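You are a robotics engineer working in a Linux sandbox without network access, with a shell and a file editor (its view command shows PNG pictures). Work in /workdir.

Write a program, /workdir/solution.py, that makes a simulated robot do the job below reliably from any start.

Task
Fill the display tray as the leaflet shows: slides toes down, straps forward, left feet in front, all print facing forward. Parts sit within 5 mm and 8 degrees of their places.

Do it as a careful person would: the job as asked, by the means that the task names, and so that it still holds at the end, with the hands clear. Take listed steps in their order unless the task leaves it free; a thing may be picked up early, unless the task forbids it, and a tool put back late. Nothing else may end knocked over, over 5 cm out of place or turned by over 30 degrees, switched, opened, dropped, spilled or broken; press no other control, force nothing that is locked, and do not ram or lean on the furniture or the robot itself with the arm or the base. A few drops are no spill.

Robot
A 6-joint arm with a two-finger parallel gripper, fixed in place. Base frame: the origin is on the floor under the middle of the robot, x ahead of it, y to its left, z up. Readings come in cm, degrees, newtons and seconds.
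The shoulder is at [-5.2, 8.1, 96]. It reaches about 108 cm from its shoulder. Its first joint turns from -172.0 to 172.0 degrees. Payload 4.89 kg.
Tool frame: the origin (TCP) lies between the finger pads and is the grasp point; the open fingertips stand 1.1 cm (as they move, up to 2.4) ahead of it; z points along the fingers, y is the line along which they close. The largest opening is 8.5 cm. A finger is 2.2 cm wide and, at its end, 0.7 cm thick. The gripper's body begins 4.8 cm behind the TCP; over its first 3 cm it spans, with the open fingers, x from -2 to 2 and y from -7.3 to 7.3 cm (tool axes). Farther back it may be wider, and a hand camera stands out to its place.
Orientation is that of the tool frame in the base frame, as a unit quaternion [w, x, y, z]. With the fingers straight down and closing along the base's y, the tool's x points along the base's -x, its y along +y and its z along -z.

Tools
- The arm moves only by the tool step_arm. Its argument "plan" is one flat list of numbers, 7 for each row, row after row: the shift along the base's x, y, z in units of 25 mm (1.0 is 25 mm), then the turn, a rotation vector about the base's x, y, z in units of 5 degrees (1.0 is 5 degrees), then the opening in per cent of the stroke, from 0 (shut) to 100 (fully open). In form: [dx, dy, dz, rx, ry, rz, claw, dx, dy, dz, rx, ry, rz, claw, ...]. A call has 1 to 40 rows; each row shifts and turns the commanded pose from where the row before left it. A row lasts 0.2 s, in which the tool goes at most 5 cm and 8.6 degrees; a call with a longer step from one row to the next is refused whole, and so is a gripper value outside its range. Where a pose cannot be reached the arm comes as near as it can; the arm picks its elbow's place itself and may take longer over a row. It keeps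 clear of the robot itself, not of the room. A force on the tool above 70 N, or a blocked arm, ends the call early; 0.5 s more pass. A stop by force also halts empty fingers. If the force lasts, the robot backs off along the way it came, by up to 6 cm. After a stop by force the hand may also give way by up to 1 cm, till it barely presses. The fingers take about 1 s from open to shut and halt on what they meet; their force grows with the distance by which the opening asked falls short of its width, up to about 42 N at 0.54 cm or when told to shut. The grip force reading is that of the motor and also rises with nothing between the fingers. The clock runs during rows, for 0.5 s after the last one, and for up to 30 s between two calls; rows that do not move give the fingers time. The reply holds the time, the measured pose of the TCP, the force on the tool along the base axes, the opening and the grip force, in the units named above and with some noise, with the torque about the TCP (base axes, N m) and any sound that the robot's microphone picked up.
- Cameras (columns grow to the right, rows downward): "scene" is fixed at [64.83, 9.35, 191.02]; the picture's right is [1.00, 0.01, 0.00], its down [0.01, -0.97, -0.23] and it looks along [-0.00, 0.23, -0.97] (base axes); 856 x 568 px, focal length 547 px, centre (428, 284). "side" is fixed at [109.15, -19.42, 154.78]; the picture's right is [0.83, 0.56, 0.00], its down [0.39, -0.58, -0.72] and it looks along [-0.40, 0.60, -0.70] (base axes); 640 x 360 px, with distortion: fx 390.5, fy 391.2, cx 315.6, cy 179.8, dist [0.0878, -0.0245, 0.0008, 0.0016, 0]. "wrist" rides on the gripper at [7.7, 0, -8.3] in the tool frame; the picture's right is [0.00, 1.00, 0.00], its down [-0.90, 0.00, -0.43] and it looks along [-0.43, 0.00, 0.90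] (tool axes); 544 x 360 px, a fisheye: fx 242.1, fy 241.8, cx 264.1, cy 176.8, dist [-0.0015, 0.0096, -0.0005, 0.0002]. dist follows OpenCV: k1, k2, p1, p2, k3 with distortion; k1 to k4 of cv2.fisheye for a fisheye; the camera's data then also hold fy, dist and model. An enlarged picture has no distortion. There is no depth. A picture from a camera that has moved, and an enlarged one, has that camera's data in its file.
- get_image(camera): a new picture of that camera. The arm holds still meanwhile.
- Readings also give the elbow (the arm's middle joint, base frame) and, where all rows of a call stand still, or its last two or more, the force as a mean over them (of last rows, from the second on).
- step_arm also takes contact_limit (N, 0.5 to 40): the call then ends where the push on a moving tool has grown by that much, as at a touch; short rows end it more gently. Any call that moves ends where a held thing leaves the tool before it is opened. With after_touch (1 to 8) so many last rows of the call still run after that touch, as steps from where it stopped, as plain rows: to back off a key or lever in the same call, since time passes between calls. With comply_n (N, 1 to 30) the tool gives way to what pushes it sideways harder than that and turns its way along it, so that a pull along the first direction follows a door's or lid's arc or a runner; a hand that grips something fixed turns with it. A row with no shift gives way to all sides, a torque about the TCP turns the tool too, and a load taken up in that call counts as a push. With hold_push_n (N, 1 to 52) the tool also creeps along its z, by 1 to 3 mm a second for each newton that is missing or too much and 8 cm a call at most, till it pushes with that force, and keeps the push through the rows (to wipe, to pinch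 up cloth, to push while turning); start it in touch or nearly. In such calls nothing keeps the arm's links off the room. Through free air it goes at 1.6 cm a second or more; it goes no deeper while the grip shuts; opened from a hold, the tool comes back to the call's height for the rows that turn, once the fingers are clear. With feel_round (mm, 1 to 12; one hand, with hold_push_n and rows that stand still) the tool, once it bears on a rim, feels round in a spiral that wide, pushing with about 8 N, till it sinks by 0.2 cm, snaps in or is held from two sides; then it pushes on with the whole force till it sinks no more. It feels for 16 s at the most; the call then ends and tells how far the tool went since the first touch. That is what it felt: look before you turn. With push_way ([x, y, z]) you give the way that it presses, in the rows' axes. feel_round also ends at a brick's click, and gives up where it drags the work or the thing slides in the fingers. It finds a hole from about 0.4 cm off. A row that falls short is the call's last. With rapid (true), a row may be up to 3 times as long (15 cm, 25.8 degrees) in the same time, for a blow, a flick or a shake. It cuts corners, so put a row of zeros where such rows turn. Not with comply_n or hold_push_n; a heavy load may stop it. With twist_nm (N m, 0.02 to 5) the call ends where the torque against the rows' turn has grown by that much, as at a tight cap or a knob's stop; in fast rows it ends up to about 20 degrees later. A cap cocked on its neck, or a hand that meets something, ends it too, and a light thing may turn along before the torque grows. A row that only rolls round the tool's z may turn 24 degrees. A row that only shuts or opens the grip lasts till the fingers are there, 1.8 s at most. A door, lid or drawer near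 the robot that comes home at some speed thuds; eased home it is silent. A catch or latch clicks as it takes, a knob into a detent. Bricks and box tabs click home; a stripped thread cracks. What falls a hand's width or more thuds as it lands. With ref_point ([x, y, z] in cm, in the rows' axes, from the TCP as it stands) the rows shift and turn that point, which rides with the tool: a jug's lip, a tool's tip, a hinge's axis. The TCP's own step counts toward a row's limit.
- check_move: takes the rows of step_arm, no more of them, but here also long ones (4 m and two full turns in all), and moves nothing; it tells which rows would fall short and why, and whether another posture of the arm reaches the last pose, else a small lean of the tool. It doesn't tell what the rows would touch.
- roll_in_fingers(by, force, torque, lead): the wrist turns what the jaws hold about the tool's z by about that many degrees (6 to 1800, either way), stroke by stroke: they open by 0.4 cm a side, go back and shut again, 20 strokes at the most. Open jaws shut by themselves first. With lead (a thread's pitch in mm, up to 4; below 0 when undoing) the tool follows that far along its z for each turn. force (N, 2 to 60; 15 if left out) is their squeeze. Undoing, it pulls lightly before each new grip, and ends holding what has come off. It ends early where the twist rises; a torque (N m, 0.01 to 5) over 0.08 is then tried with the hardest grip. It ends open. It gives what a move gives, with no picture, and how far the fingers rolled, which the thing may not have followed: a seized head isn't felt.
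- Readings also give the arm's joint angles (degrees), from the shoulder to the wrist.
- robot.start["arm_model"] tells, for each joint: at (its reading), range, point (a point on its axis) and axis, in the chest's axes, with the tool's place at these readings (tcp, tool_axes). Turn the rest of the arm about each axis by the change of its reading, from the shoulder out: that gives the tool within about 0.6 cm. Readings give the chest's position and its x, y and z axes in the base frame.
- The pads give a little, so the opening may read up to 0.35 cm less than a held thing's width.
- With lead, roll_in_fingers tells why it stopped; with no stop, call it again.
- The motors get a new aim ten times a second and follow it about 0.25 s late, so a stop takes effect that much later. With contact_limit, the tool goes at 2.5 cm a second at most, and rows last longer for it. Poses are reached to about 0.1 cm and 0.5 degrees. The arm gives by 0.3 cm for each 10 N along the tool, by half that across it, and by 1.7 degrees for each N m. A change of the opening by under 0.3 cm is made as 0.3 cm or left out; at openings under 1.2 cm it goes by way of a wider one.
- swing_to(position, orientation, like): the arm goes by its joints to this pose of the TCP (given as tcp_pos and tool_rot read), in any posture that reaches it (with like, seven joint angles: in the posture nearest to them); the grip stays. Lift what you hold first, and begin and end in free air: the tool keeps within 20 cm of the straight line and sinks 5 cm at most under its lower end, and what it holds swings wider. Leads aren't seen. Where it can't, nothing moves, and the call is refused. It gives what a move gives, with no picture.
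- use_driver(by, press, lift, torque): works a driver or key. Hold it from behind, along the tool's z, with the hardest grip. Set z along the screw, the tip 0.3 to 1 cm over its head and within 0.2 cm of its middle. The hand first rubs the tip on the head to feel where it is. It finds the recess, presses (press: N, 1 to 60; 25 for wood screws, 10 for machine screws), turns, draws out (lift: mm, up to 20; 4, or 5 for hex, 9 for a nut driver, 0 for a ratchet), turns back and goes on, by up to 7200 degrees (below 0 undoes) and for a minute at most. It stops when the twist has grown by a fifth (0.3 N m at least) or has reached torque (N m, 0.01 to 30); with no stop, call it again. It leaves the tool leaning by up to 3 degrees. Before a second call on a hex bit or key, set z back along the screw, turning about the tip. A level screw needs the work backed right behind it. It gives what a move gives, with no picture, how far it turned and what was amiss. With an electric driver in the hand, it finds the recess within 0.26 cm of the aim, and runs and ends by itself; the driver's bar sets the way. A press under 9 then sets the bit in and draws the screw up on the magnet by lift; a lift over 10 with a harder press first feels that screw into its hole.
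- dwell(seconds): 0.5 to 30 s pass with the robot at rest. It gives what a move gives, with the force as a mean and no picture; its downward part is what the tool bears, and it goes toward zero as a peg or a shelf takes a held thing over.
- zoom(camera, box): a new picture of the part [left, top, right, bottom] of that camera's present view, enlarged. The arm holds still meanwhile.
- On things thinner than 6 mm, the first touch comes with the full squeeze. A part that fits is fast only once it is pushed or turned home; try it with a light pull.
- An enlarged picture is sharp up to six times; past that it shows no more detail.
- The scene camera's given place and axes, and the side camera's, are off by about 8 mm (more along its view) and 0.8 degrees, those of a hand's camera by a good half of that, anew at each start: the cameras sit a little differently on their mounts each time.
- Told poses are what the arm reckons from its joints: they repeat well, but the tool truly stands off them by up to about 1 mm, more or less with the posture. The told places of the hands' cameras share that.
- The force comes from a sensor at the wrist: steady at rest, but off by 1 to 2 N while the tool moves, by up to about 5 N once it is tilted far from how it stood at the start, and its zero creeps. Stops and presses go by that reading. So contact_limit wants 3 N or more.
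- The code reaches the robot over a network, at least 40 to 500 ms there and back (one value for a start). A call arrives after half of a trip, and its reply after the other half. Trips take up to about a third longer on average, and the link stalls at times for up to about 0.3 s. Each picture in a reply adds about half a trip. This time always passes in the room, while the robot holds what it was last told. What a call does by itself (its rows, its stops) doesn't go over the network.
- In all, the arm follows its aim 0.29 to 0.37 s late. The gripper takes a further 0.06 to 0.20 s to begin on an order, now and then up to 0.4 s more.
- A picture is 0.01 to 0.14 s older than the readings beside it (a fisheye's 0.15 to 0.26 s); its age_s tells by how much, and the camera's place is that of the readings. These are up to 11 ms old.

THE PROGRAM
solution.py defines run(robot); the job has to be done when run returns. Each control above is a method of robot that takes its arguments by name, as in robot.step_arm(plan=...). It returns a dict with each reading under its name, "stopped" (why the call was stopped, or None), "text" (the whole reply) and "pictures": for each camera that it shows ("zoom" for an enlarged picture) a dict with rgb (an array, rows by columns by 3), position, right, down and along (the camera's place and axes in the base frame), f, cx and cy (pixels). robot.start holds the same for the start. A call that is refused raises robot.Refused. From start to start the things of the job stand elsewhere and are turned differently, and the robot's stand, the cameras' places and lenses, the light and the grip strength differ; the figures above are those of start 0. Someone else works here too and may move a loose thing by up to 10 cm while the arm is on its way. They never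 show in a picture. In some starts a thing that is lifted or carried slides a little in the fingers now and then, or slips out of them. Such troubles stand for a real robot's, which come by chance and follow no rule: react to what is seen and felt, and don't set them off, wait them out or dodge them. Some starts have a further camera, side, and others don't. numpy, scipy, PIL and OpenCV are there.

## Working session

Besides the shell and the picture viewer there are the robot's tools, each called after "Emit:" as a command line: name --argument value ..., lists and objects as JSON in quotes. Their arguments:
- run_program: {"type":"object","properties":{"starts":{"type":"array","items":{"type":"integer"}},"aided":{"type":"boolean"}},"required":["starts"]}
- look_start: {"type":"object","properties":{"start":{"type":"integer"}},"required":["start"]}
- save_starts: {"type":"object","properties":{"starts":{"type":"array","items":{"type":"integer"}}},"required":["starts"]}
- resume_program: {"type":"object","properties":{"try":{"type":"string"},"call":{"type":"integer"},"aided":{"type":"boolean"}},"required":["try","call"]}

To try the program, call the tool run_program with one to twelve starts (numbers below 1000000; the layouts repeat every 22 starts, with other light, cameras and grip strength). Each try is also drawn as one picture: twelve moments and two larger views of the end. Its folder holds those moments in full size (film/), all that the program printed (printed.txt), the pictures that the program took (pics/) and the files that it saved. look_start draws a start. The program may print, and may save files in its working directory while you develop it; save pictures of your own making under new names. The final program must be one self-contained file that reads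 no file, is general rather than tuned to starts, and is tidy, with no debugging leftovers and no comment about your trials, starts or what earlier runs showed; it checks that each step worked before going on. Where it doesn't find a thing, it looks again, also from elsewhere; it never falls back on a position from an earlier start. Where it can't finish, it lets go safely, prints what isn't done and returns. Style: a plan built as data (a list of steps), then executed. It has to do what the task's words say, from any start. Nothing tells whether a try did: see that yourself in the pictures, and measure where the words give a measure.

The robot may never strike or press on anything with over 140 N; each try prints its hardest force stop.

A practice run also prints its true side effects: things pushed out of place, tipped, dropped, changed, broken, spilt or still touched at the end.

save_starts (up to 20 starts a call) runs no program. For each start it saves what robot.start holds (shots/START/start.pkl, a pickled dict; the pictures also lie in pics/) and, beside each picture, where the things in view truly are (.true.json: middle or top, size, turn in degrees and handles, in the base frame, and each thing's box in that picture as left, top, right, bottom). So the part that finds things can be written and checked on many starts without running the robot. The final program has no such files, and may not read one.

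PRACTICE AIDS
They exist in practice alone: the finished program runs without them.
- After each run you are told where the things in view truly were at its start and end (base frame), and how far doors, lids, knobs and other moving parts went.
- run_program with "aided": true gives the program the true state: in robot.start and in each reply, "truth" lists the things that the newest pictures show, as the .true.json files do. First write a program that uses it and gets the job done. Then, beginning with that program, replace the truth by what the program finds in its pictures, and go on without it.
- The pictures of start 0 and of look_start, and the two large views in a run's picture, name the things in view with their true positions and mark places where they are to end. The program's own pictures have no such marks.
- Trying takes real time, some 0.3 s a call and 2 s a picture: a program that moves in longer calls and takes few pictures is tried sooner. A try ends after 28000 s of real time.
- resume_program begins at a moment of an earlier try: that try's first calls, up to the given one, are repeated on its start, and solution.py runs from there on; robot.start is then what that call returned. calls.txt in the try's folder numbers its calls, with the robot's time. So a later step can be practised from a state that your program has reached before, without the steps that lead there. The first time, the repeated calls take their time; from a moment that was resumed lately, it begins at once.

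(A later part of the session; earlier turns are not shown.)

```bash
cd /workdir && cat src/c_things.py
```

```text
# --------------------------------------------------------------------------------------- things

TABLE = 74.0
ON_TABLE = (3, 3, 0, 0, 0, 15)                   # spread of a pose that only slides and turns

# The tray's origin lies on the table under its middle, with x to the right and y to the rear.
TRAY_X, TRAY_Y, WALL, RIM, BACK_RIM, FLOOR = 13.75, 6.1, 0.3, 10.1, 11.3, 0.4
TRAY_PARTS = [corners((-TRAY_X, -TRAY_Y, 0), (TRAY_X, TRAY_Y, RIM)),
              corners((WALL - TRAY_X, TRAY_Y - WALL, 0), (TRAY_X - WALL, TRAY_Y, BACK_RIM))]
TRAY_RIM = np.vstack(
    [strip(np.array([-13, y, z]), np.array([13, y, z]), Y) for y, z in ((-5.95, RIM), (5.25, RIM), (5.95, BACK_RIM))]
    + [strip(np.array([x, -5.6, RIM]), np.array([x, 4.9, RIM]), X, step=0.25) for x in (-13.6, 13.6)])
TRAY_PATTERN = [("blue", RIM, -13.5, 13.5, -5.9, 5.9, 0.5), ("blue", 1, -13.5, 13.5, -5.9, 5.9, 0.5)]
TRAY_PATTERN += [("blue", z, *side, -0.1) for z in (1, RIM) for side in
                 ((-15.5, -14.2, -6, 6), (14.2, 15.5, -6, 6), (-13, 13, -8, -6.6), (-13, 13, 7.2, 8.5))]


def tray_outline(eye):
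    return [("blue", outline(TRAY_PARTS, eye, 0.5))]


def tray_rim(eye):
    return [("rim", TRAY_RIM)]


# A slide's origin lies under its middle, with y toward the toe. Rows of a right sole: y, left and right side.
SOLE = np.array([(-7.43, -0.4, 0.4), (-7.2, -1.1, 1.05), (-6.9, -1.55, 1.5), (-6.5, -1.85, 1.8), (-6, -2.05, 2.0),
                 (-5, -2.2, 2.17), (-3, -2.2, 2.2), (-1.3, -2.33, 2.33), (0, -2.55, 2.5), (2, -2.9, 2.78),
                 (3.5, -2.97, 2.8), (5, -2.9, 2.6), (6, -2.62, 2.22), (6.5, -2.35, 1.9), (7, -1.85, 1.4),
                 (7.28, -1.35, 0.9), (7.45, -0.65, 0.25)])


def slide_parts(foot):
    """The heel, the forefoot and the strap as convex parts."""
    rim = np.vstack([SOLE[:, [2, 0]], SOLE[::-1, [1, 0]]])
    inward = unit(np.roll(rim, -1, 0) - np.roll(rim, 1, 0))[:, ::-1] * (-1, 1)
    spring = 0.055 * np.maximum(rim[:, 1] - 4.3, 0) ** 2
    rings = np.array([np.c_[rim + inset * inward, z + spring] for z, inset in
                      ((0.05, 0.6), (0.45, 0.22), (0.9, 0.02), (1.35, 0), (1.7, 0.13), (1.95, 0.4))])
    arc = np.radians(np.arange(0, 181, 15))
    rise = np.sin(arc) ** 0.8
    strap = np.vstack([np.c_[x + half * np.cos(arc), y + lean * rise, 1.6 + (top - 1.6) * rise] for x, half, y, lean, top in
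                       ((0, 2.38, -1.3, 0.45, 4.72), (-0.08, 2.78, 4.1, -0.35, 3.55))])
    parts = [rings[:, rim[:, 1] <= -3].reshape(-1, 3), rings[:, abs(rim[:, 1] + 2) < 1.1].reshape(-1, 3),
             rings[:, rim[:, 1] > -2].reshape(-1, 3), strap]
    return [part * (1 if foot == "right" else -1, 1, 1) for part in parts]


SLIDE_PARTS = {foot: slide_parts(foot) for foot in ("left", "right")}


def slide_pattern(colour):
    inside = [(-1.8, 1.8, -7, -1.5, 0.45), (-2.4, 2.4, -1.5, 6.5, 0.55)]
    outside = [(-3.6, -2.8, -7, -2), (2.8, 3.6, -7, -2), (-4.4, -3.6, 0, 7), (3.6, 4.4, 0, 7), (-2, 2, -9, -8),
               (-2, 2, 8, 9)]
    return [(colour, 1.7, *patch) for patch in inside] + [(colour, 1.7, *patch, -0.12) for patch in outside]


def slide_cues(colour, foot):
    return lambda eye: [(colour, outline(SLIDE_PARTS[foot], eye))]


def read_foot(view, pose):
    """How well the print on a slide's heel matches each of the two words."""
    def sharpened(image):
        return image - cv2.GaussianBlur(image, (0, 0), 4)

    heel = sharpened(view.flattened(view.channel("bright"), pose @ shift(0, -5.8, 1.4), 50, 0.04)[::-1])
    match = {}
    for foot, size in (("left", (56, 16)), ("right", (57, 13))):
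        word = cv2.putText(np.zeros((120, 500), np.uint8), foot.upper(), (20, 100), cv2.FONT_HERSHEY_SIMPLEX, 3, 255, 11)
        x, y, w, h = cv2.boundingRect(word)
        word = cv2.resize(word[y:y + h, x:x + w].astype(np.float32), size, interpolation=cv2.INTER_AREA)
        word = -cv2.GaussianBlur(np.pad(word, ((1, 1), (0, 0))), (0, 0), 0.8)[:, 7:-7]
        match[foot] = cv2.matchTemplate(heel[32:70, 18:83], sharpened(word), cv2.TM_CCOEFF_NORMED).max()
    return match


# Cards, clips and the star stand upright: the origin is the middle of the top edge, x runs along it
# and the print faces -y.
LONG, SHORT, HEADER = 13.4, 5.4, 13.3            # half lengths
DIVIDER_HEIGHT, HEADER_HEIGHT, STAND = 9.5, 16.55, 0.5
COLUMN, RACK_PITCH, DIVIDER_Y = 6.8, 3.5, -0.35


def card_ends(half, eye, top, bottom):
    """Marks along the upright edges of a card, between two heights."""
    marks = outline([corners((-half, -0.15, bottom), (half, 0.15, top))], eye, 0.15)
    return marks[(marks[:, 2] > bottom + 0.01) & (abs(marks[:, 0]) > half - 0.01)]


def divider_cues(half, depth=7.0):
    top = strip(-X * (half - 0.2), X * (half - 0.2), Y)

    def cues(eye):
        marks = [card_ends(half, eye, 0, -depth)]
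        if half == LONG and abs(eye[1]) > 6:
            marks += [strip(np.array([x, 0, -1.0]), np.array([x, 0, -3.5]), X, 0.34, 0.3) for x in (-COLUMN, 0, COLUMN)]
        return [("bright", top), ("hues", np.vstack(marks))]
    return cues


def divider_pattern(half, rows=(0,)):
    height, share = STAND + DIVIDER_HEIGHT, 1 / len(rows)
    patches = [(-half, half, -0.1, 0.1, 1), (-half, half, -0.7, -0.4, -0.5), (-half, half, 0.4, 0.7, -0.5),
               (-half - 2, -half - 0.4, -0.1, 0.1, -0.15), (half + 0.4, half + 2, -0.1, 0.1, -0.15)]
    return [("line", height, x0, x1, y + y0, y + y1, weight * share) for y in rows for x0, x1, y0, y1, weight in patches]


HEADER_PATTERN = [("red", 14.2, -6, 6, -0.3, 0.3, 1.2), ("blue", 5.5, -12.5, 12.5, -0.3, 0.3, 0.2),
                  ("blue", 7.2, -12.5, 12.5, -0.3, 0.3, 0.3)]
HEADER_PATTERN += [("grey", z, -12.5, 12.5, -0.2, 0.2, 0.2) for z in (9.9, 12.3, 16.3)]
HEADER_PATTERN += [(name, z, x - 0.5, x + 0.5, -0.3, 0.3, weight) for side in (-1, 1) for name, z, x, weight in
                   (("blue", 7.2, side * 12.4, 0.1), ("blue", 7.2, side * 14, -0.1), ("red", 14.2, side * 8.3, -0.3))]


def wave(height, swing, crest, period):
    x = np.arange(-12.8, 13, 0.4)
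    points = np.c_[x, np.full_like(x, -0.15), height + swing * np.cos(2 * np.pi * (x - crest) / period)]
    way = unit(np.gradient(points, axis=0))
    return np.c_[points, way, np.cross(way, Y)]


HEADER_TOP = strip(-X * 11.8, X * 11.8, Y)
HEADER_WAVES = np.vstack([wave(-8.15, 0.4, 2.2, 8.87), wave(-9.7, 0.3, 5.0, 6.65)])
HEADER_LOGO = np.vstack([edge((-6.6, -0.15, -1.9), (-6.6, -0.15, -4), -X, 0.15),
                         edge((6.65, -0.15, -2.9), (6.65, -0.15, -4), X, 0.15)])


def header_cues(eye):
    sides = card_ends(HEADER, eye, -1.3, -10.5)
    cues = [("hues", np.vstack([HEADER_TOP, sides[sides[:, 2] < -1.4]]))]
    return cues + ([("hues", HEADER_WAVES), ("red", HEADER_LOGO)] if eye[1] < -4 else [])


# The origin of a clip, and of the star, is the top of the block that joins its legs.
CLIP_HALF, CLIP_BLOCK, CLIP_ON_RAIL, RAIL_PITCH, STAR_MIDDLE, STAR_RADIUS = 1.8, 0.4, 4.6, 5.5, 1.85, 2.25


def clip_body(half):
    return np.array([(x, y, z) for x in (-half, half) for y, z in ((-0.35, 0), (0.35, 0), (0.35, -2.2), (-0.35, -3))])


STAR_PARTS = [clip_body(1.0)] + [
    np.array([(r * np.sin(np.radians(a)), y, STAR_MIDDLE + r * np.cos(np.radians(a))) for y in (-0.15, 0.15)
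              for r, a in ((0, 0), (1.75, k - 18), (STAR_RADIUS, k), (1.75, k + 18))]) for k in range(0, 360, 36)]


def clip_cues(colour):
    parts = STAR_PARTS if colour == "red" else [clip_body(CLIP_HALF)]
    return lambda eye: [(colour, outline(parts, eye, 0.12))]


def clip_pattern(colour, top):
    half = 1.0 if colour == "red" else CLIP_HALF
    pattern = [(top - 0.3, 0.2 - half, half - 0.2, -0.2, 0.2, 0.5), (top - 2.4, 0.2 - half, half - 0.2, -0.4, -0.2, 0.5),
               (top - 4, -half, half, -0.9, -0.4, -0.3)]
    pattern += [(top - 1.5, x - 0.5, x + 0.5, -0.3, 0.1, -0.25) for x in (-half - 0.9, half + 0.9)]
    if colour == "red":
        pattern += [(top + 3.0, -1, 1, -0.1, 0.1, 0.3), (top + 0.8, -1.5, 1.5, -0.1, 0.1, 0.3)]
    pattern += [(top + (4.6 if colour == "red" else 0), -half, half, 0.9, 1.8, -0.3)]
    return [(colour, *patch) for patch in pattern]


CLIP_FACE = np.vstack([edge((-1.7, -0.35, -3), (1.7, -0.35, -3), -Z, 0.12)]
                      + [edge((side * CLIP_HALF, -0.35, -0.7), (side * CLIP_HALF, -0.35, -2.9), side * X, 0.12)
                         for side in (-1, 1)])

# The leaflet leans back from the middle of its lower edge.
LEAFLET_BOUNDS = [((-22.5, 0.55 * z - 0.5, 0), (22.5, 24, z + 4)) for z in range(0, 25, 4)]
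LEAFLET_PATTERN = [("wood", 0, -21, 21, -2.5, -0.5, 1), ("grey", 0, -21, 21, 0.5, 2.5, 1), ("wood", 9, -20, 20, 4, 6, -1),
                   ("grey", 0, -30, -22.5, 0.5, 2.5, -0.7), ("grey", 0, -21, -17, 0.5, 2.5, 0.4),
                   ("blue", 9, -20, 20, 4, 12, 2)]

# What the leaflet shows, in the tray's frame.
COLUMNS = {"pink": -1.5 * COLUMN, "green": -0.5 * COLUMN, "orange": 0.5 * COLUMN, "purple": 1.5 * COLUMN}
SHORT_SIDES = {"left": -1, "middle": 0, "right": 1}
SOLE_Y = {"right": 4.85, "left": -0.75}          # where the soles stand: right feet behind, left feet in front
SLOT_Y, SLOT_FLOOR, STAR_X = 5.6, 5.6, 10.1
```

```bash
cd /workdir && cat src/d_cell.py
```

```text
# ------------------------------------------------------------------------------ moving and looking

class Thing:
    """Boxes that the arm keeps off. A thing stands on the table, or rides on another or on the arm."""

    def __init__(self, cell, *bounds):
        self.cell, self.bounds = cell, np.array(bounds, float)
        self.base = self.local = None
        cell.things.append(self)

    @property
    def pose(self):
        return self.local if self.base is None else self.base.pose @ self.local

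    def locate(self, pose, base=None):
        self.base, self.local = base, pose if base is None else inv(base.pose) @ pose

    def boxes(self, seen_from=np.eye(4)):
        return [(inv(seen_from) @ self.pose, *box) for box in self.bounds]

    def points(self, step):
        return np.vstack([grid(*(span(a, b, step) for a, b in zip(*box))) for box in self.bounds])


class Cell:
    """The arm, its cameras and what is known to stand round it."""

    def __init__(self, robot):
        self.robot, self.arm = robot, Arm(robot)
        self.wrist, self.overhead = Camera(), Camera()
        self.things = []

    @property
    def held(self):
        return next((thing for thing in self.things if thing.base is self.arm), None)

    def obstacles(self, *but):
        return [box for thing in self.things if thing.local is not None and thing not in (self.held, *but)
                for box in thing.boxes()]

    def balls(self, gap):
        """Balls that cover the hand and what it holds."""
        if not self.held:
            return hand_balls(gap)
        points = apply(self.held.local, self.held.points(3.0))
        return np.vstack([hand_balls(self.arm.width), np.c_[points, np.full(len(points), 0.3)]])

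    def room(self, tool, gap, *but):
        """How far the empty hand and the arm are, at this pose, from all but the given things."""
        return clearance(tool, hand_balls(gap), self.obstacles(*but)) if reachable(tool) else -99

    def travel(self, goal, gap=STROKE):
        """Go to a pose over whatever stands in between. An empty hand opens to gap on the way."""
        arm = self.arm
        arm.gap = arm.gap if self.held else gap
        balls, start = self.balls(max(gap, min(arm.width, STROKE))), arm.pose
        boxes = self.obstacles() + [(shift(z=TABLE), np.array([-200, -200, -9]), np.array([200, 200, 0]))]
        wanted = min(3.0, clearance(start, balls, boxes), clearance(goal, balls, boxes)) - 0.1
        routes = []
        for level in range(0 if norm(at(goal) - at(start)) < 12 else 18, 50, 6):
            up, down = ([pose] + [drawn_in(shift(z=rise) @ pose)
                                  for rise in span(0, max(0, TABLE + level - at(pose)[2]), 3.5)[1:]]
                        for pose in (start, goal))
            route = up[1:] + sweep_round(up[-1], down[-1]) + down[-2::-1]
            routes.append((min(clearance(pose, balls, boxes) for pose in route), route))
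            if routes[-1][0] >= wanted:
                break
        self.go(max(routes, key=lambda item: item[0])[1])

    def go(self, poses):
        if not self.arm.follow(poses):
            raise Trouble(f"the arm did not get through ({self.arm.stopped})")

    def rise(self, height, step=2.0):
        self.go([drawn_in(pose, 0.4) for pose in straight(self.arm.pose, shift(z=height) @ self.arm.pose, step)])

    def lower(self, *goals, limit=5.0):
        """Go down through the poses, or till the hand meets something. Returns the height that is left."""
        legs = zip((self.arm.pose, *goals), goals)
        self.arm.follow([pose for leg in legs for pose in straight(*leg, 0.5)], touch=limit)
        return at(self.arm.pose)[2] - at(goals[-1])[2]

    def snap(self, target, radius):
        """A picture from the hand of a point's surroundings."""
        local = apply(inv(self.arm.pose @ shift(*CAMERA) @ turn(Y, -CAMERA_TILT) @ turn(Z, 90)), target)
        lens = self.robot.start["pictures"]["wrist"]
        size = np.array(lens["rgb"].shape[1::-1])
        half = np.clip(lens["f"] * np.arctan(radius / norm(local)), 45, size[1] / 2 - 1)
        spot = (lens["cx"], lens["cy"]) + lens["f"] * np.arctan2(norm(local[:2]), local[2]) * unit(local[:2])
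        spot = np.clip(spot, half, size - half)
        reply = self.robot.zoom(camera="wrist", box=[float(v) for v in (*(spot - half), *(spot + half))])
        return View(reply["pictures"]["zoom"], self.wrist, self.arm.pose, self.arm.width)

    def look(self, target, azimuth, pitch, distance, radius, roll=0.0):
        """Point the hand's camera at a target along an azimuth, pitch away from straight down."""
        place = target + distance * apply(turn(Z, azimuth) @ turn(Y, -pitch), Z)
        for _ in range(60):
            ahead, back = unit(target - place), -heading(azimuth + roll)
            back = unit(back - ahead * (back @ ahead))
            tool = frame(place, np.c_[back, np.cross(ahead, back), ahead]) @ turn(Y, 13) @ shift(*-CAMERA)
            if solve_arm(tool)[1] < 1:
                place = place - outward(place)
            elif not reachable(tool):
                azimuth += 10 if solve_arm(tool)[0][5] > 0 else -10
                place = place + outward(place)
            elif clearance(tool, self.balls(STROKE), self.obstacles()) < 3:
                place = place + 1.5 * Z
            else:
                self.travel(tool)
                return self.snap(target, radius)
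        raise Trouble("there is no place to look from")

    def look_down(self, target, distance, radius):
        return self.look(target, bearing(outward(target)), 8, distance, radius)

    def look_overhead(self):
        rows, columns = self.robot.start["pictures"]["scene"]["rgb"].shape[:2]
        view = View(self.robot.zoom(camera="scene", box=[0, 0, columns, rows])["pictures"]["zoom"], self.overhead)
        self.overhead.balance([view])
        return view
```

```bash
cd /workdir && cat src/e_parts.py
```

```text
# ---------------------------------------------------------------------------------------- the tray

def yaw_of(pose):
    return bearing(pose[:3, 0])


def on_table(pose):
    return shift(*at(pose)[:2], TABLE) @ turn(Z, yaw_of(pose))


def face_grip(x, depth, flip=0):
    """The tool's pose on an upright flat thing, with the pads on its faces, depth under its top."""
    return shift(x, 0, -depth) @ DOWN @ turn(Z, flip) @ shift(z=-fingertip(0.3))


def tipped(pose, pivot, grip, spare=0.5):
    """The pose of an upright thing, tipped forward about a point as far as the arm's reach asks."""
    poses = [pose @ shift(*pivot) @ turn(X, angle) @ inv(shift(*pivot)) for angle in range(40)]
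    return next((pose for pose in poses if solve_arm(pose @ grip)[1] >= spare), poses[-1])


class Tray(Thing):
    def __init__(self, cell):
        super().__init__(cell, ((-TRAY_X, -TRAY_Y, 0), (TRAY_X, TRAY_Y, RIM)),
                         ((-TRAY_X, TRAY_Y - WALL, 0), (TRAY_X, TRAY_Y, BACK_RIM)))

    def look(self, azimuth, pitch, distance, radius, roll=0.0, spot=(0, 0, RIM)):
        return self.cell.look(apply(self.pose, spot), yaw_of(self.pose) + 90 + azimuth, pitch, distance, radius, roll)

    def sight(self, view):
        """Take the tray's rough pose from a wide view. Returns whether it shows there."""
        middle = at(view.pose) + view.pose[:3, 2] * (TABLE - at(view.pose)[2]) / view.pose[2, 2]
        (score, pose), = scan([view], TRAY_PATTERN, middle, 55, bearing(outward(middle)) + np.arange(-180, 0, 4), 0.6)
        self.locate(pose)
        return score > 0.4

    def calibrate(self):
        """Learn from several views of the tray how the hand's camera is mounted. Returns the views if they fit."""
        camera = self.cell.wrist
        views = [self.look(azimuth, pitch, distance, 20, roll) for azimuth, pitch, distance, roll in
                 ((0, 35, 36, 0), (0, 5, 32, 0), (0, 12, 32, -80), (-70, 35, 32, 0), (70, 35, 32, 0))]
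        camera.balance(views)
        (_, pose), = scan(views, TRAY_PATTERN, at(self.pose), 12, yaw_of(self.pose) + np.arange(-20, 21, 2), 0.3)
        error = np.zeros(6)
        for cues, reaches in ((tray_outline, (1.5, 1, 0.6, 0.4, 0.3)), (tray_rim, (0.25, 0.2, 0.15, 0.1, 0.1, 0.1))):
            numbers, share = adjust(views, cues, lambda v, view: inv(view.told @ nudge(error + v[6:])) @ pose @ nudge(v),
                                    ON_TABLE + (0.5, 0.5, 0.9, 0.6, 0.6, 0.6), reaches)
            pose, error = pose @ nudge(numbers), error + numbers[6:]
        self.locate(pose)
        if share > 0.45:
            camera.error = error
            return views

    def track(self, *views):
        """Bring the pose up to date. Returns False if the tray is not about where it was."""
        boxes = [box for thing in self.cell.things if thing.base in (self, self.cell.arm) for box in thing.boxes(self.pose)]

        def shown(cues):
            return lambda eye: [(name, unhidden(marks, eye, boxes)) for name, marks in cues(eye)]

        rough = fit(views, shown(tray_outline), self.pose, (0.5, 0.5, 0, 0, 0, 2), (0.8, 0.5, 0.3))[0]
        pose, share = max((fit(views, shown(tray_rim), start, (0.2, 0.2, 0, 0, 0, 1), (0.25, 0.15, 0.1, 0.1))
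                           for start in (self.pose, rough)), key=lambda item: item[1])
        if share > 0.3:
            self.locate(pose)
        return share > 0.3

    def find(self):
        """Look where the tray was last seen, then round that place from other sides."""
        if self.track(self.look(0, 5, 30, 19)):
            return
        last = self.pose
        for azimuth in (0, 40, -40):
            views = [self.look(azimuth, pitch, 44, 30) for pitch in (5, 35)]
            for _, pose in scan(views, TRAY_PATTERN, at(last), 22, yaw_of(last) + np.arange(-46, 47, 2), 0.3, 2):
                self.locate(fit(views, tray_outline, pose, ON_TABLE, (1.5, 1, 0.6))[0])
                if self.track(self.look(0, 5, 30, 19)):
                    return
                self.locate(last)
        raise Trouble("the tray is not to be found")

    def drag(self, way):
        """Take the tray by its front wall and slide it over the table."""
        cell, wall = self.cell, shift(0, WALL / 2 - TRAY_Y, RIM) @ face_grip(0, 2.2)
        cell.travel(shift(z=5) @ self.pose @ wall, 2.4)
        if not self.track(cell.snap(apply(self.pose, (0, 0, RIM)), 25)) or cell.lower(self.pose @ wall) > 0.5:
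            raise Trouble("the fingers did not get onto the tray's wall")
        cell.arm.grip(0)
        cell.go(straight(cell.arm.pose, shift(*way) @ cell.arm.pose, 0.4))
        self.locate(shift(*way) @ self.pose)
        cell.arm.grip(2.4)
        cell.rise(6)
        self.find()


# --------------------------------------------------------------------------------------- the parts

class Part(Thing):
    """A thing that is found, taken, put on its seat and looked at there."""

    stages = ()                                  # paths of (height over the seat, aim behind it), each after a look
    ends = (-1, 0.5)                             # between which heights over its end a path has to stop
    tolerance = (0.45, 0.45, 0.5, 7)             # along its own axes, and in degrees

    def __init__(self, cell, name, host, seat, *bounds):
        super().__init__(cell, *bounds)
        self.name, self.host, self.seat = name, host, seat

    @property
    def grip(self):
        return inv(self.local)

    @property
    def target(self):
        return self.host.pose @ self.seat

    def ease(self):
        return 0.0

    def find(self):
        """Look where the part was last seen, then wider and from other sides."""
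        if self.pose is not None and self.examine(self.pose):
            return
        for views in self.cell.lookouts(self):
            if any(self.examine(pose) for pose in self.candidates(views)):
                return
        raise Trouble(f"the {self.name} is not to be found")

    def goal(self, height, behind=0.0):
        return shift(*(height * Z + behind * self.host.pose[:3, 1])) @ self.target @ self.grip

    @property
    def entry(self):
        return self.goal(*self.stages[0][0])

    def bring(self):
        self.cell.travel(drawn_in(self.entry, 0.5))

    def put(self):
        self.bring()
        self.feed()
        self.let_go(self.release, self.target, self.host)

    def feed(self):
        """Lower the part to its seat. Where it catches, lift it, look again and aim a little aside."""
        cell = self.cell
        for aside in (0, 0, -0.1, 0.1):
            for stage in self.stages:
                self.align()
                start, *path = (self.goal(height, behind + aside) for height, behind in stage)
                cell.arm.settle(start)
                if not self.ends[0] < cell.lower(*path) < self.ends[1]:
                    break
            else:
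                return
            cell.rise((at(self.entry) - at(cell.arm.pose))[2], 1.0)
        raise Trouble(f"the {self.name} catches on its way in")

    def let_go(self, gap, pose, base=None):
        self.cell.arm.grip(gap)
        self.locate(pose, base)
        self.cell.rise(6.5)

    def sits(self):
        """Look at the part on its seat, and tell whether it sits well."""
        tray = self.cell.tray
        spot = np.maximum(apply(inv(tray.pose), at(self.target)), (-99, -99, RIM))
        views = [tray.look(*angles, 28, 18, spot=spot) for angles in self.checks]
        if not tray.track(*views):
            tray.find()
            views = [tray.look(*angles, 28, 18, spot=spot) for angles in self.checks]
        pose, share = self.measure(views)
        self.locate(pose, self.host if share > 0.3 else None)
        error = inv(self.target) @ pose
        return share > 0.3 and all(np.r_[abs(at(error)), norm(rotation_vector(error))] < self.tolerance)


class Upright(Part):
    """A flat part that stands upright in a holder and is pinched by its faces."""

    checks = ((0, 5), (25, 45))
    release = 1.8
    play = (0.05, 0.2, 0.05, 0, 0.3, 0.5)        # how far it may seem to lie off its grip

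    def __init__(self, cell, name, host, seat, half, height, holder):
        super().__init__(cell, name, host, seat, ((-half, -0.2, -height), (half, 0.2, 0)))
        self.half, self.height, self.holder = half, height, holder

    def take(self):
        cell, grip = self.cell, self.hold
        if self.base is None:
            self.find()
        fingers = at(grip @ shift(z=fingertip(0.3)))
        cell.travel(tipped(shift(z=4.5) @ self.pose, fingers, grip) @ grip, self.gap)
        pose, share = fit([cell.snap(at(self.pose), 9)], self.cues, self.pose, (0.1, 0.5, 0, 0, 0, 1), (0.4, 0.3, 0.2, 0.12))
        if share < 0.4:
            self.locate(self.pose)
            raise Trouble(f"the {self.name} has moved")
        if cell.lower(tipped(pose, fingers, grip) @ grip) > 0.5:
            raise Trouble(f"the fingers met something over the {self.name}")
        pose = tipped(pose, (0, -1.8, TABLE - at(pose)[2]), grip, 1.3)
        cell.go(straight(cell.arm.pose, pose @ grip, 0.5, 1.5))
        off = apply(inv(pose), at(cell.arm.pose)) - at(grip)
        if cell.arm.grip(0) < 0.15:
            cell.arm.grip(self.gap)
            raise Trouble(f"the fingers missed the {self.name}")
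        depth = 3.0 if self.base is None else self.stages[0][0][0]
        self.base, self.local = cell.arm, inv(shift(off[0], 0, off[2]) @ grip)
        cell.go(straight(cell.arm.pose, cell.arm.pose @ shift(z=-depth), 1.0))

    def align(self):
        """Measure the held part and its host in one picture, so that the camera's errors cancel."""
        view = self.cell.snap(at(self.pose) - self.height * Z, 30)
        if not self.host.track(view):
            raise Trouble(f"the place of the {self.name} has moved")
        local, share = fit([view], self.cues, self.local, self.play, (0.3, 0.2, 0.12, 0.08), held=True)
        self.local = local if share > 0.4 else self.local

    def measure(self, views):
        return fit(views, self.seated_cues, self.target, (0.5, 0.5, 0.5, 4, 4, 4))


class Divider(Upright):
    def __init__(self, cell, name, seat, half, holder):
        super().__init__(cell, name, cell.tray, seat @ shift(z=FLOOR + DIVIDER_HEIGHT), half, DIVIDER_HEIGHT, holder)
        self.cues, self.seated_cues = divider_cues(half), divider_cues(half, 2)

    def examine(self, pose):
        views = [self.cell.look(at(pose) - Z, yaw_of(pose) + azimuth, *rest) for azimuth, *rest in self.looks]
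        (_, pose), = scan(views, divider_pattern(self.half), at(pose), 1.6, yaw_of(pose) + np.arange(-4, 4.1, 0.5), 0.07)
        pose, share = fit(views, self.cues, pose @ shift(z=STAND + self.height), (1, 1, 0, 0, 0, 3), (0.5, 0.3, 0.2, 0.12, 0.12))
        if share > 0.6:
            self.stand(pose)
        return share > 0.6


class LongDivider(Divider):
    looks = ((90, 40, 27, 17), (90, 0, 27, 17))
    hold, gap = face_grip(3.4, 2.5), 2.5
    stages = ([(11.4, 0), (6.6, 0)], [(6.6, 0), (-0.1, 0)])
    tolerance = (0.45, 0.3, 0.5, 1.5)

    def candidates(self, views):
        poses = [pose for _, pose in scan(views, divider_pattern(LONG), at(self.host.pose), 35, np.arange(180), 0.14, 3)]
        return [pose @ turn(Z, 0 if pose[:3, 1] @ outward(at(pose)) > 0 else 180) @ shift(z=STAND + self.height)
                for pose in poses]

    def stand(self, pose):
        self.locate(pose)
        self.holder.locate(on_table(pose))


class ShortDivider(Divider):
    looks = ((-80, 35, 24, 11), (0, 5, 22, 11))
    hold, gap = face_grip(-2.5, 2.2), 1.8
    stages = ([(11.4, 0), (-0.1, 0)],)

    def __init__(self, cell, name, column, rack):
        super().__init__(cell, name, shift(column * COLUMN, DIVIDER_Y) @ turn(Z, 90), SHORT, rack)
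        self.in_rack = shift(0, -column * RACK_PITCH, STAND + DIVIDER_HEIGHT)

    def racked(self):
        return [part for part in self.cell.things if isinstance(part, ShortDivider) and part.base is None]

    def candidates(self, views):
        pattern = divider_pattern(SHORT, [at(part.in_rack)[1] for part in self.racked()])
        yaws = yaw_of(self.host.pose) + np.arange(-10, 150, 2)
        return [pose @ self.in_rack for _, pose in scan(views, pattern, at(self.host.pose), 60, yaws, 0.14, 3)]

    def stand(self, pose):
        self.holder.locate(pose @ inv(self.in_rack))
        for part in self.racked():
            part.locate(self.holder.pose @ part.in_rack)


class Header(Upright):
    hold, gap = face_grip(0, 2.8), 4.0
    cues = seated_cues = staticmethod(header_cues)
    tolerance = (0.45, 0.7, 0.45, 5)
    stages = ([(6.4, -0.2), (5.0, -0.2)], [(5.0, 0.08), (-0.1, 0.08)])

    def __init__(self, cell, name, stand):
        super().__init__(cell, name, cell.tray, shift(0, SLOT_Y, SLOT_FLOOR + HEADER_HEIGHT), HEADER, HEADER_HEIGHT, stand)

    def candidates(self, views):
        yaws = yaw_of(self.host.pose) + np.arange(-70, 70, 2)
        return [pose @ shift(z=STAND + self.height) for _, pose in scan(views, HEADER_PATTERN, at(self.host.pose), 40, yaws, 0.3)]

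    def stand(self, pose):
        self.locate(pose)
        self.holder.locate(on_table(pose))

    def examine(self, pose):
        views = [self.cell.look(at(pose) - 5 * Z, yaw_of(pose) + azimuth, pitch, 34, 19) for azimuth, pitch in ((75, 50), (110, 25))]
        (_, pose), = scan(views, HEADER_PATTERN, at(pose), 3, yaw_of(pose) + np.arange(-6, 7, 1), 0.2)
        pose, share = fit(views, header_cues, pose @ shift(z=STAND + self.height), (1, 1, 0.1, 2, 0, 4), (1, 0.7, 0.5, 0.3, 0.2, 0.12))
        if share > 0.55:
            self.stand(pose)
        return share > 0.55

    def goal(self, height, behind=0.0):
        return tipped(super().goal(height, behind) @ self.local, -self.height * Z, self.grip) @ self.grip

    def bring(self):
        """Lift the card and come in from behind, over the back wall."""
        foot = self.pose @ shift(z=-self.height)
        start = shift(z=at(foot)[2] - TABLE) @ on_table(foot)
        end = self.target @ shift(0, 0.6, 7 - self.height)
        above = shift(z=max(0, at(end)[2] - at(start)[2])) @ start
        self.cell.go([tipped(foot @ shift(z=self.height), -self.height * Z, self.grip, 0.8) @ self.grip
                      for foot in straight(start, above, 1.5) + straight(above, end, 1.5, 3)])


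class Clip(Upright):
    hold, gap = face_grip(0, 0.75), 2.4
    stages = ([(3.4, -0.3), (2.15, -0.3), (2.15, 0.12), (1.3, 0.12)],)
    checks, release = ((0, 50),), 1.3
    ends = (-1, 0.3)
    play = (0.3, 0.2, 0.3, 0, 4, 1)

    def __init__(self, cell, name, colour, seat, rail):
        super().__init__(cell, name, cell.tray, seat @ shift(z=CLIP_BLOCK), CLIP_HALF, 3.0, rail)
        self.colour = colour
        self.cues = self.seated_cues = clip_cues(colour)

    def candidates(self, views):
        yaws = yaw_of(self.cell.tray.pose) + np.arange(-90, 90, 10)
        (_, star), = scan(views, clip_pattern("red", CLIP_ON_RAIL), at(self.cell.tray.pose), 45, yaws, 0.2)
        self.holder.locate(star @ shift(-2 * RAIL_PITCH))
        return [star @ shift(z=CLIP_ON_RAIL)]

    def stand(self, pose):
        self.locate(pose)

    def examine(self, pose):
        cell, rail, pattern = self.cell, self.holder.pose, clip_pattern(self.colour, CLIP_ON_RAIL)
        views = [cell.look(at(rail) + 3 * Z, yaw_of(rail) + 90, 45, 26, 19)]
        (score, pose), = scan(views, pattern, at(rail), 16, yaw_of(rail) + np.arange(-24, 25, 6), 0.15)
        if score < 0.6:
            return False
        views.append(cell.look(at(pose) + 4 * Z, yaw_of(pose) + 180, 12, 18, 6))
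        (_, pose), = scan(views, pattern, at(pose), 1.5, yaw_of(pose) + np.arange(-9, 10, 3), 0.1)
        pose, share = fit(views, self.cues, pose @ shift(z=CLIP_ON_RAIL), (1, 1, 0, 0, 0, 6), (0.4, 0.3, 0.2, 0.12, 0.12))
        if share > 0.45:
            self.locate(pose)
            self.holder.locate(on_table(pose) @ shift(apply(inv(pose), at(rail))[0]))
        return share > 0.45

    def align(self):
        close = self.cell.snap(at(self.pose) - 2 * Z, 6)
        if not self.host.track(close, self.cell.snap(at(self.pose), 30)):
            raise Trouble(f"the place of the {self.name} has moved")
        local, share = fit([close], self.cues, self.local, self.play, (0.4, 0.3, 0.2, 0.12, 0.08), held=True)
        self.local = local if share > 0.4 else self.local

    def measure(self, views):
        return fit(views, lambda eye: [(self.colour, CLIP_FACE)], self.target, (0.7, 0, 0.7, 0, 4, 0),
                   (1.4, 0.8, 0.5, 0.3, 0.2, 0.12))


class Star(Clip):
    """The header leans either way in its slot, so the star's long leg first pushes it to the back."""

    hold = face_grip(0, -1.4)
    stages = ([(3.4, -0.7), (2.15, -0.7), (2.15, 0.45), (1.0, 0.45), (-0.7, 0.15)],)
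    ends = (0.3, 1.2)
    checks, tolerance = ((0, 50),), (0.45, 0.7, 0.45, 8)

    def __init__(self, cell, name, rail):
        super().__init__(cell, name, "red", shift(STAR_X, SLOT_Y, SLOT_FLOOR + HEADER_HEIGHT), rail)
        self.bounds = np.array([((-STAR_RADIUS, -0.35, -3), (STAR_RADIUS, 0.35, STAR_MIDDLE + STAR_RADIUS))])

    def goal(self, height, behind=0.0):
        return tipped(super().goal(height, behind) @ self.local, -2.2 * Z, self.grip) @ self.grip

    def measure(self, views):
        return fit(views, self.cues, self.target, (0.7, 0.1, 0.7, 0, 4, 0), (1.4, 0.8, 0.5, 0.3, 0.2, 0.12))
```

```bash
cd /workdir && cat src/f_slides.py src/g_job.py; cat dev/wrap.py
```

```text
# -------------------------------------------------------------------------------------- the slides

@dataclass(eq=False)
class Hold:
    """A way to take a slide across its sole: the tool's pose, the opening, and the slide's width there."""
    pose: np.ndarray
    gap: float
    width: float


def side_hold(y, tilt, roll, flip, gap, width):
    """Tilted toward the toe and rolled to one side, with the fingers' corners just over the table."""
    axes = turn(Y, roll) @ turn(X, tilt) @ DOWN @ turn(Z, 90 + flip)
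    tips = [corners((-1.1, -g / 2 - 0.7, fingertip(g)), (1.1, g / 2 + 0.7, fingertip(g))) for g in (gap, 0.6 * width)]
    pose = axes @ shift(z=-fingertip(0.6 * width))
    return Hold(shift(0, y, 0.3 - apply(pose, np.vstack(tips))[:, 2].min()) @ pose, gap, width)


HEEL_HOLDS = [side_hold(-4.6, tilt, 0, 0, 6.0, 4.3) for tilt in (45, 52, 40)]
CARRY_HOLDS = [side_hold(1.0, tilt, roll, flip, 7.4, 5.55) for roll in (0, 20, -20)
               for tilt in (0, 15, -15, 30, -30, 40, -40) for flip in (0, 180)]


class Slide(Part):
    """A slide is stood up by its heel. Where the hand can't get at the heel, it is first laid elsewhere."""

    stages = ([(16, -0.35), (4, -0.35), (1.8, -0.05), (-0.1, -0.05)],)
    ends, release = (-1, 0.8), 5.8
    checks = ((0, 5), (50, 40))
    tolerance = (0.6, 0.7, 0.6, 8)

    def __init__(self, cell, name, colour, foot):
        seat = shift(COLUMNS[colour], SOLE_Y[foot], FLOOR + 7.45) @ turn(X, -90) @ turn(Y, 180)
        super().__init__(cell, name, cell.tray, seat, ((-2.3, -7.45, 0), (2.3, -1.3, 2)),
                         ((-2.9, -1.3, 0), (2.9, 4.1, 4.8)), ((-2.8, 4.1, 0), (2.8, 7.45, 2.4)))
        self.colour, self.foot, self.cues = colour, foot, slide_cues(colour, foot)
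        self.hold = self.spot = None

    def candidates(self, views):
        found = scan(views, slide_pattern(self.colour), at(self.host.pose), 60, np.arange(0, 180, 6), 0.4, 3)
        return [pose for score, pose in found if score > 0.5]

    def examine(self, pose):
        """Look at the slide of this colour that lies there, and read which foot it is."""
        view = self.cell.look_down(at(pose) + 2 * Z, 25, 12)
        (score, pose), = scan([view], slide_pattern(self.colour), at(pose), 4, np.arange(0, 180, 5), 0.3)
        pose, _ = max((fit([view], self.cues, pose @ turn(Z, k), ON_TABLE) for k in (0, 180)), key=lambda item: item[1])
        match = read_foot(view, pose)
        slide = self.cell.parts[f"{self.colour} {max(match, key=match.get)} slide"]
        if score < 0.6 or match[slide.foot] < 0.55:
            return False
        slide.locate(fit([view], slide.cues, pose, ON_TABLE, (0.3, 0.2, 0.12))[0])
        return slide is self

    def room(self, hold, pose):
        return min(self.cell.room(shift(z=z) @ pose @ hold.pose, hold.gap, self) for z in (0, 2.5, 5))

    def ranked(self, holds, pose, least):
        """The holds for which the hand has room, best first."""
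        rooms = [min(self.room(hold, pose), 1.2) - 0.01 * k for k, hold in enumerate(holds)]
        return [holds[k] for k in np.argsort(rooms)[::-1] if rooms[k] > least]

    def ease(self):
        if self.pose is None:
            return -99
        return 2 if self.ranked(HEEL_HOLDS, self.pose, 0.5) else min(1, max(self.room(h, self.pose) for h in CARRY_HOLDS))

    def suits(self, spot, holds):
        return any(all(self.room(hold, spot @ turn(Z, swing)) > 1.2 for swing in (-5, 5)) for hold in holds)

    def choose_hold(self):
        """The hold, and the spot to lay the slide on if it can't go to the tray with that hold."""
        if self.base is self.host:
            return HEEL_HOLDS[0], None
        self.find()
        for hold in self.ranked(HEEL_HOLDS, self.pose, 0.5):
            return hold, None
        bare = self.cell.bare_spots(self)
        for least, next_holds in product((0.3, -0.3), (HEEL_HOLDS[:1], CARRY_HOLDS[:2])):
            suits = cache(lambda k: self.suits(bare[k], next_holds))
            for hold, k in product(self.ranked(CARRY_HOLDS, self.pose, least), range(len(bare))):
                if suits(k) and self.room(hold, bare[k]) > 0.8:
                    return hold, bare[k]
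        raise Trouble(f"the hand has no room to take the {self.name}")

    def take(self):
        cell, (hold, self.spot) = self.cell, self.choose_hold()
        cell.travel(drawn_in(shift(z=6) @ self.pose @ hold.pose), hold.gap)
        if self.base is None:
            pose, share = fit([cell.snap(at(self.pose), 12)], self.cues, self.pose, (0.5, 0.5, 0, 0, 0, 3))
            if share < 0.25 or norm(at(pose) - at(self.pose)) > 0.7:
                raise Trouble(f"the {self.name} has moved")
        if cell.lower(self.pose @ hold.pose, limit=6) > 0.5:
            raise Trouble(f"the fingers met something over the {self.name}")
        height = 6 if self.base is None else 16
        self.hold = hold
        self.locate(self.pose, cell.arm)
        cell.arm.grip(0)
        cell.rise(height)
        self.sight()

    def sight(self, radius=12):
        """Measure how the slide, squeezed as it is, lies in the fingers. Returns the view."""
        view = self.cell.snap(apply(self.pose, (0, 1 + radius - 12, 2)), radius)
        squeeze = self.grip @ np.diag([1, self.cell.arm.width / self.hold.width, 1, 1]) @ self.local
        parts = [apply(squeeze, part) for part in SLIDE_PARTS[self.foot]]
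        local, share = fit([view], lambda eye: [(self.colour, outline(parts, eye))], self.local,
                           (0.2, 0.6, 0.05, 4, 1, 2), held=True)
        self.local = local if share > 0.5 else self.local
        return view

    def align(self):
        if not self.host.track(self.sight(20)):
            raise Trouble(f"the place of the {self.name} has moved")

    def put(self):
        if self.spot is None:
            return super().put()
        self.cell.travel(drawn_in(shift(z=5) @ self.spot @ self.grip, 0.5))
        self.sight()
        self.cell.lower(shift(z=0.05) @ self.spot @ self.grip, limit=4)
        self.let_go(self.hold.gap, self.spot)

    def measure(self, views):
        middle = apply(self.seat, (0, 0, 2.36))[:2]

        def cues(eye):
            marks = outline(SLIDE_PARTS[self.foot], eye)
            points, eye = apply(self.seat, marks[:, :3]), apply(self.seat, eye)
            at_rim = points + (eye - points) * np.maximum(RIM - points[:, 2:], 0) / (eye[2] - points[:, 2:])
            return [(self.colour, marks[np.all(abs(at_rim[:, :2] - middle) < (3.1, 2.55), axis=1)])]
        return fit(views, cues, self.target, (0.4, 0.3, 0.4, 4, 4, 4))


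# ----------------------------------------------------------------------------------------- the job

class Job(Cell):
    """The tray, the parts and the steps that fill it."""

    def __init__(self, robot):
        super().__init__(robot)
        self.tray = Tray(self)
        self.unknown = Thing(self, ((-130, -130, 0), (130, 130, 18)))
        self.unknown.locate(shift(z=TABLE))
        self.leaflet = Thing(self, *LEAFLET_BOUNDS)
        self.overview = []
        long_stand, header_stand = (Thing(self, ((-10, -1.8, 0), (10, 1.8, 2.5))) for _ in range(2))
        rack = Thing(self, ((-5.6, -5.4, 0), (5.6, 5.4, 2.5)))
        rail = Thing(self, ((-14, -2, 0), (14, 2, 1)), ((-14, -0.4, 0), (14, 0.4, CLIP_ON_RAIL)))
        header = Header(self, "header", header_stand)
        parts = [LongDivider(self, "long divider", shift(0, DIVIDER_Y), LONG, long_stand), header,
                 Star(self, "star", rail)]
        parts += [ShortDivider(self, f"{side} short divider", column, rack) for side, column in SHORT_SIDES.items()]
        parts += [Slide(self, f"{colour} {foot} slide", colour, foot) for colour in COLUMNS for foot in SOLE_Y]
        parts += [Clip(self, f"{colour} clip", colour, shift(x, WALL / 2 - TRAY_Y, RIM), rail)
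                  for colour, x in COLUMNS.items()]
        self.parts = {part.name: part for part in parts}

    def find_tray(self):
        for azimuth in (None, 0, 45, 90, -45, -90):
            view = self.look_overhead() if azimuth is None else self.look_down(SHOULDER + 70 * heading(azimuth) - 22 * Z, 48, 40)
            self.overview = self.tray.sight(view) and self.tray.calibrate()
            if self.overview:
                return
        raise Trouble("the tray is not to be found")

    def look_round(self, azimuth=0, pitch=12):
        return [self.tray.look(azimuth, pitch, 46, 34, spot=(x, 0, 2)) for x in (30, 0, -30)]

    def lookouts(self, part):
        """Fresh sets of views in which to look for a part."""
        if part.pose is not None:
            spot = at(on_table(part.pose))
            yield [self.look(spot, bearing(outward(spot)), pitch, 42, 28) for pitch in (5, 35)]
        for azimuth, pitch in ((0, 12), (25, 35)):
            self.overview = self.look_round(azimuth, pitch)
            yield self.overview

    def survey(self):
        self.overview += self.look_round()
        for name in ("header", "long divider", "middle short divider", "star"):
            self.parts[name].stand(self.parts[name].candidates(self.overview)[0])
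        yaws = yaw_of(self.tray.pose) + np.arange(-24, 25, 3)
        self.leaflet.locate(scan(self.overview, LEAFLET_PATTERN, apply(self.tray.pose, (36, 20, 0)), 14, yaws, 0.5)[0][1])
        self.unknown.locate(None)
        spots = [(slide, pose) for slide in (self.parts[f"{colour} left slide"] for colour in COLUMNS)
                 for pose in slide.candidates(self.overview)[:2]]
        for slide, pose in sorted(spots, key=lambda spot: -bearing(outward(at(spot[1])))):
            slide.examine(pose)
        for colour in COLUMNS:
            self.parts[f"{colour} clip"].locate(self.parts["star"].pose)

    def bare_spots(self, slide):
        """Poses, nearest first, at which a slide would lie on bare table."""
        half, step, centre = 120, 0.5, at(self.tray.pose)
        table = sum(plan_view(self.overview, name, shift(*centre), half, step)[0] for name in ("wood", *COLUMNS))
        taken = cv2.erode(cv2.blur(np.minimum(table, 1).astype(np.float32), (4, 4)), np.ones((4, 4))) < 0.55
        points = centre + step * (grid(range(2 * half + 1), range(2 * half + 1), [half + 1])[:, [1, 0, 2]] - half)
        taken |= distance_to(points, self.obstacles(slide)).reshape(taken.shape) < 0.6
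        spots = []
        for swing in range(-165, 181, 15):
            footprint = np.zeros((41, 41), np.uint8)
            cv2.fillConvexPoly(footprint, np.int32(cv2.boxPoints(((20.5, 20.5), (7 / step, 16.5 / step), yaw_of(self.tray.pose) + swing))), 1)
            bare = cv2.dilate(taken.astype(np.uint8), footprint, borderValue=1)[::4, ::4] == 0
            for point in points.reshape(*taken.shape, 3)[::4, ::4][bare]:
                pose = shift(*point[:2], TABLE) @ turn(Z, yaw_of(self.tray.pose) + swing)
                spots.append((norm(at(pose) - at(slide.pose)) + abs(swing) / 8, pose))
        return [pose for _, pose in sorted(spots, key=lambda item: item[0])]

    def draw_tray_near(self):
        """Slide the tray toward the robot if the header or the star could not be reached in their places."""
        parts = self.parts["header"], self.parts["star"]
        for _ in range(3):
            lack = 0.6 - min(solve_arm(shift(z=part.stages[-1][0][0]) @ part.target @ part.hold)[1] for part in parts)
            if lack <= 0:
                return
            boxes = self.obstacles(self.tray, self.parts["long divider"], self.parts["long divider"].holder)
            ways = [(lack + 0.4) / np.cos(np.radians(a)) * heading(bearing(outward(at(self.tray.pose))) + 180 + a) for a in (0, 12, -12, 24, -24)]
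            self.tray.drag(max(ways, key=lambda way: min(2.5, distance_to(apply(shift(*way) @ self.tray.pose, self.tray.points(1.5)), boxes).min())))
        raise Trouble("the tray stays out of reach")

    def install(self, *names):
        """Put these parts in their places, the easiest first."""
        waiting = [self.parts[name] for name in names]
        while waiting:
            part = max(waiting, key=lambda part: part.ease())
            self.install_part(part)
            waiting.remove(part)

    def install_part(self, part):
        reason = "it does not sit well"
        for _ in range(TRIES):
            try:
                if not self.held:
                    part.take()
                part.put()
                if part.base is part.host and part.sits():
                    return
            except Trouble as trouble:
                reason = trouble
                self.recover()
        raise Trouble(f"{part.name}: {reason}")

    def recover(self):
        """After a trouble: note whether the fingers still hold something, get clear, and find the tray again."""
        part = self.held
        if part and self.arm.grip(0) < 0.15:
            part.locate(on_table(part.pose))
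        self.arm.follow([drawn_in(pose) for pose in straight(self.arm.pose, shift(z=6) @ self.arm.pose, 1.5)])
        self.tray.find()

    def give_up(self):
        """Set down whatever the fingers hold, on bare table, and lift the hand clear."""
        part = self.held
        if part:
            lowest = apply(part.pose, part.points(3))[:, 2].min()
            way = next((at(spot) - at(part.pose) for spot in self.bare_spots(part)), np.zeros(3))
            with suppress(Trouble):
                self.travel(drawn_in(shift(*way[:2], TABLE + 4 - lowest) @ self.arm.pose))
            self.lower(shift(z=TABLE - apply(part.pose, part.points(3))[:, 2].min()) @ self.arm.pose)
            part.locate(part.pose)
            self.arm.grip(STROKE)
        with suppress(Trouble):
            self.rise(10)


TRIES = 6
PLAN = [
    ("find the tray", Job.find_tray, []),
    ("find the parts", Job.survey, []),
    ("long divider", Job.install, ["long divider"]),
    ("tray within reach", Job.draw_tray_near, []),
    ("short dividers", Job.install, [f"{side} short divider" for side in SHORT_SIDES]),
    ("right feet in the back row", Job.install, [f"{colour} right slide" for colour in COLUMNS]),
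    ("left feet in the front row", Job.install, [f"{colour} left slide" for colour in COLUMNS]),
    ("size clips", Job.install, [f"{colour} clip" for colour in COLUMNS]),
    ("header", Job.install, ["header"]),
    ("star", Job.install, ["star"]),
]


def run(robot):
    job = Job(robot)
    for number, (title, action, arguments) in enumerate(PLAN):
        try:
            action(job, *arguments)
        except Trouble as trouble:
            job.give_up()
            print(f"Stopped: {trouble}. Not done: {', '.join(step[0] for step in PLAN[number:])}.")
            return
    print("The tray is filled.")


# ---- development logging
import pickle as _pk, sys as _sys, time as _tm, traceback as _tb
np.set_printoptions(suppress=True,linewidth=220,precision=2)
_LOG=open('log.txt','w'); _ST=dict(n=0,views=[],truth={},job=None,clock=0,fits=[],rel=None,sits=[])
def _p(*a): print(f"[{_ST['n']} {_ST['clock']:.0f}s]",*a,file=_LOG,flush=True)
def _d(a,b): d=inv(b)@a; return np.r_[at(d),rotation_vector(d)].round(2)
def _who(k=2):
    f=_sys._getframe(k); out=[]
    while f and len(out)<2:
        if f.f_code.co_name not in ('g','fit','scan','<genexpr>','<listcomp>','_tinit','<lambda>','_vinit'): out.append(f.f_code.co_name)
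        f=f.f_back
    return '<'.join(out)
def _truth(T):
    j=_ST['job']; H=j and j.held
    for t in T or []:
        v=np.r_[t['centre'],t['yaw'],t['tilt']]; nm=t['name']
        if H and norm(v[:3]-apply(H.pose,H.bounds.mean((0,1))))<2.5 and (getattr(H,'colour','divider') in nm):
            if _ST['rel'] is None or _ST['rel'][0] is not H: _ST['rel']=(H,None)
            rel=np.r_[apply(inv(j.arm.pose),v[:3]),v[4]-np.degrees(np.arccos(np.clip(H.pose[2,2],-1,1)))]
            if _ST['rel'][1] is not None and (norm(rel[:3]-_ST['rel'][1][:3])>.22): _p('   SLIP',H.name,_ST['rel'][1],rel)
            _ST['rel']=(H,rel); _p('   held',nm[:12],'centre err',apply(inv(H.pose),v[:3])-(H.bounds.max((0,1))+H.bounds.min((0,1)))/2,'tilt err',round(rel[3]))
            _ST['truth'].pop(nm,None); continue
        if 'short' in nm: continue
        o=_ST['truth'].get(nm)
        ch=o is not None and (norm(v[:3]-o[:3])>.25 or abs(v[3:]-o[3:]).max()>2)
        if ch: _p('   MOVED' if norm(v[:3]-o[:3])>1.5 else '   truth',nm[:14],v,'from',o)
        if o is None or ch: _ST['truth'][nm]=v
    if not H: _ST['rel']=None
class _Robot:
    def __init__(s,r): s._r=r; s.start=r.start; s.Refused=r.Refused
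    def __getattr__(s,n):
        def f(**k):
            r=getattr(s._r,n)(**k); _ST['n']+=1; _ST['clock']=r.get('clock',_ST['clock'])
            if r.get('stopped'): _p('   STOP',r['stopped'][11:15],'touch' if 'changed by as' in r['stopped'] else r['stopped'][15:80],r.get('wrist_force'),'w',r['width'])
            if n=='step_arm' and not r.get('stopped') and ('short' in r['text'] or 'reach' in r['text']): _p('   SHORT',r['text'][:400].replace('\n',' '))
            if n=='zoom': _ST['tr']=r.get('truth'); _truth(r.get('truth'))
            return r
        return f
_vi=View.__init__
def _vinit(s,picture,camera,tool=None,gap=None):
    _vi(s,picture,camera,tool,gap); s.k=len(_ST['views'])
    _ST['views'].append(dict(n=_ST['n'],pic={k:v for k,v in picture.items() if k!='rgb'},tool=tool,gap=gap,truth=_ST.get('tr'),who=_who(3),tray=None if _ST['job'] is None else _ST['job'].tray.pose))
View.__init__=_vinit
_fit=fit
def fit(views,cues,pose,spread,*a,**k):
    r=_fit(views,cues,pose,spread,*a,**k); _p('  fit',_who(),[v.k for v in views],_d(r[0],pose),round(r[1],2))
    _ST['fits'].append(dict(who=_who(),n=_ST['n'],part=_ST.get('part'),share=r[1],views=[v.k for v in views],start=pose,pose=r[0],held=k.get('held',False),marks=[cues(at(inv(inv(v.pose)@(v.tool@r[0] if k.get('held') else r[0])))) for v in views])); return r
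_scan=scan
def scan(*a,**k):
    r=_scan(*a,**k); _p('  scan',_who(),a[1][0][0],[(round(s,2),at(p)[:2].round(1).tolist(),round(yaw_of(p))) for s,p in r]); return r
def _trace(cls,name,show):
    f=getattr(cls,name)
    def g(s,*a,**k):
        r=f(s,*a,**k); _p(' ',name,_who(),show(s,a,r)); return r
    g.__name__=name; setattr(cls,name,g)
_trace(Cell,'lower',lambda s,a,r:f'left {r:.2f} off {_d(s.arm.pose,a[-1])} F {s.arm.force} w {s.arm.width}')
_trace(Arm,'grip',lambda s,a,r:f'{a[0]:.1f} -> {r}')
_trace(Slide,'choose_hold',lambda s,a,r:f'heel {HEEL_HOLDS.index(r[0])}' if r[1] is None else f'carry {CARRY_HOLDS.index(r[0])} room {s.room(r[0],s.pose):.1f} to {_d(r[1],s.cell.tray.pose)[[0,1,5]]}')
def _sat(s,a,r):
    T=[t for t in _ST.get('tr') or [] if norm(np.array(t['centre'])-apply(s.pose,(s.bounds.max((0,1))+s.bounds.min((0,1)))/2))<1.5 and getattr(s,'colour','divider') in t['name']]
    c=apply(inv(s.cell.tray.pose),np.array(T[0]['centre'])) if T else None
    return f"{s.name} {r} err {_d(s.pose,s.target)} true {c} {T and (round(T[0]['yaw']-yaw_of(s.cell.tray.pose)),T[0]['tilt'])}"
_trace(Part,'sits',_sat)
_ji=Job.__init__
def _jinit(s,robot): _ji(s,robot); _ST['job']=s
Job.__init__=_jinit
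_ti=Trouble.__init__
def _tinit(s,*a): _ti(s,*a); _p('TROUBLE',a,_who())
Trouble.__init__=_tinit
def _save():
    j=_ST['job']; ix=lambda b: None if b is None else -1 if b is j.arm else j.things.index(b)
    _pk.dump(dict(things=[(ix(t.base),t.local) for t in j.things],cam=(j.wrist.error,j.wrist.gain),overview=[v.k for v in j.overview],gap=j.arm.gap),open(f'state_{_ST["n"]:04d}.pkl','wb'))
_ip=Job.install_part
def _ipart(job,part): _p('STEP',part.name); _ST['part']=part.name; _save(); return _ip(job,part)
Job.install_part=_ipart
_run=run
def run(robot):
    t0=_tm.process_time()
    try: _run(_Robot(robot))
    except Exception: _p(_tb.format_exc()); print(_tb.format_exc()[-600:])
    _p('END cpu',round(_tm.process_time()-t0)); j=_ST['job']
    _pk.dump(dict(views=_ST['views'],fits=_ST['fits'],cam=(j.wrist.error,j.wrist.gain,j.overhead.error,j.overhead.gain),things=[(getattr(t,'name',None),t.pose) for t in j.things]),open('dev.pkl','wb'))
```

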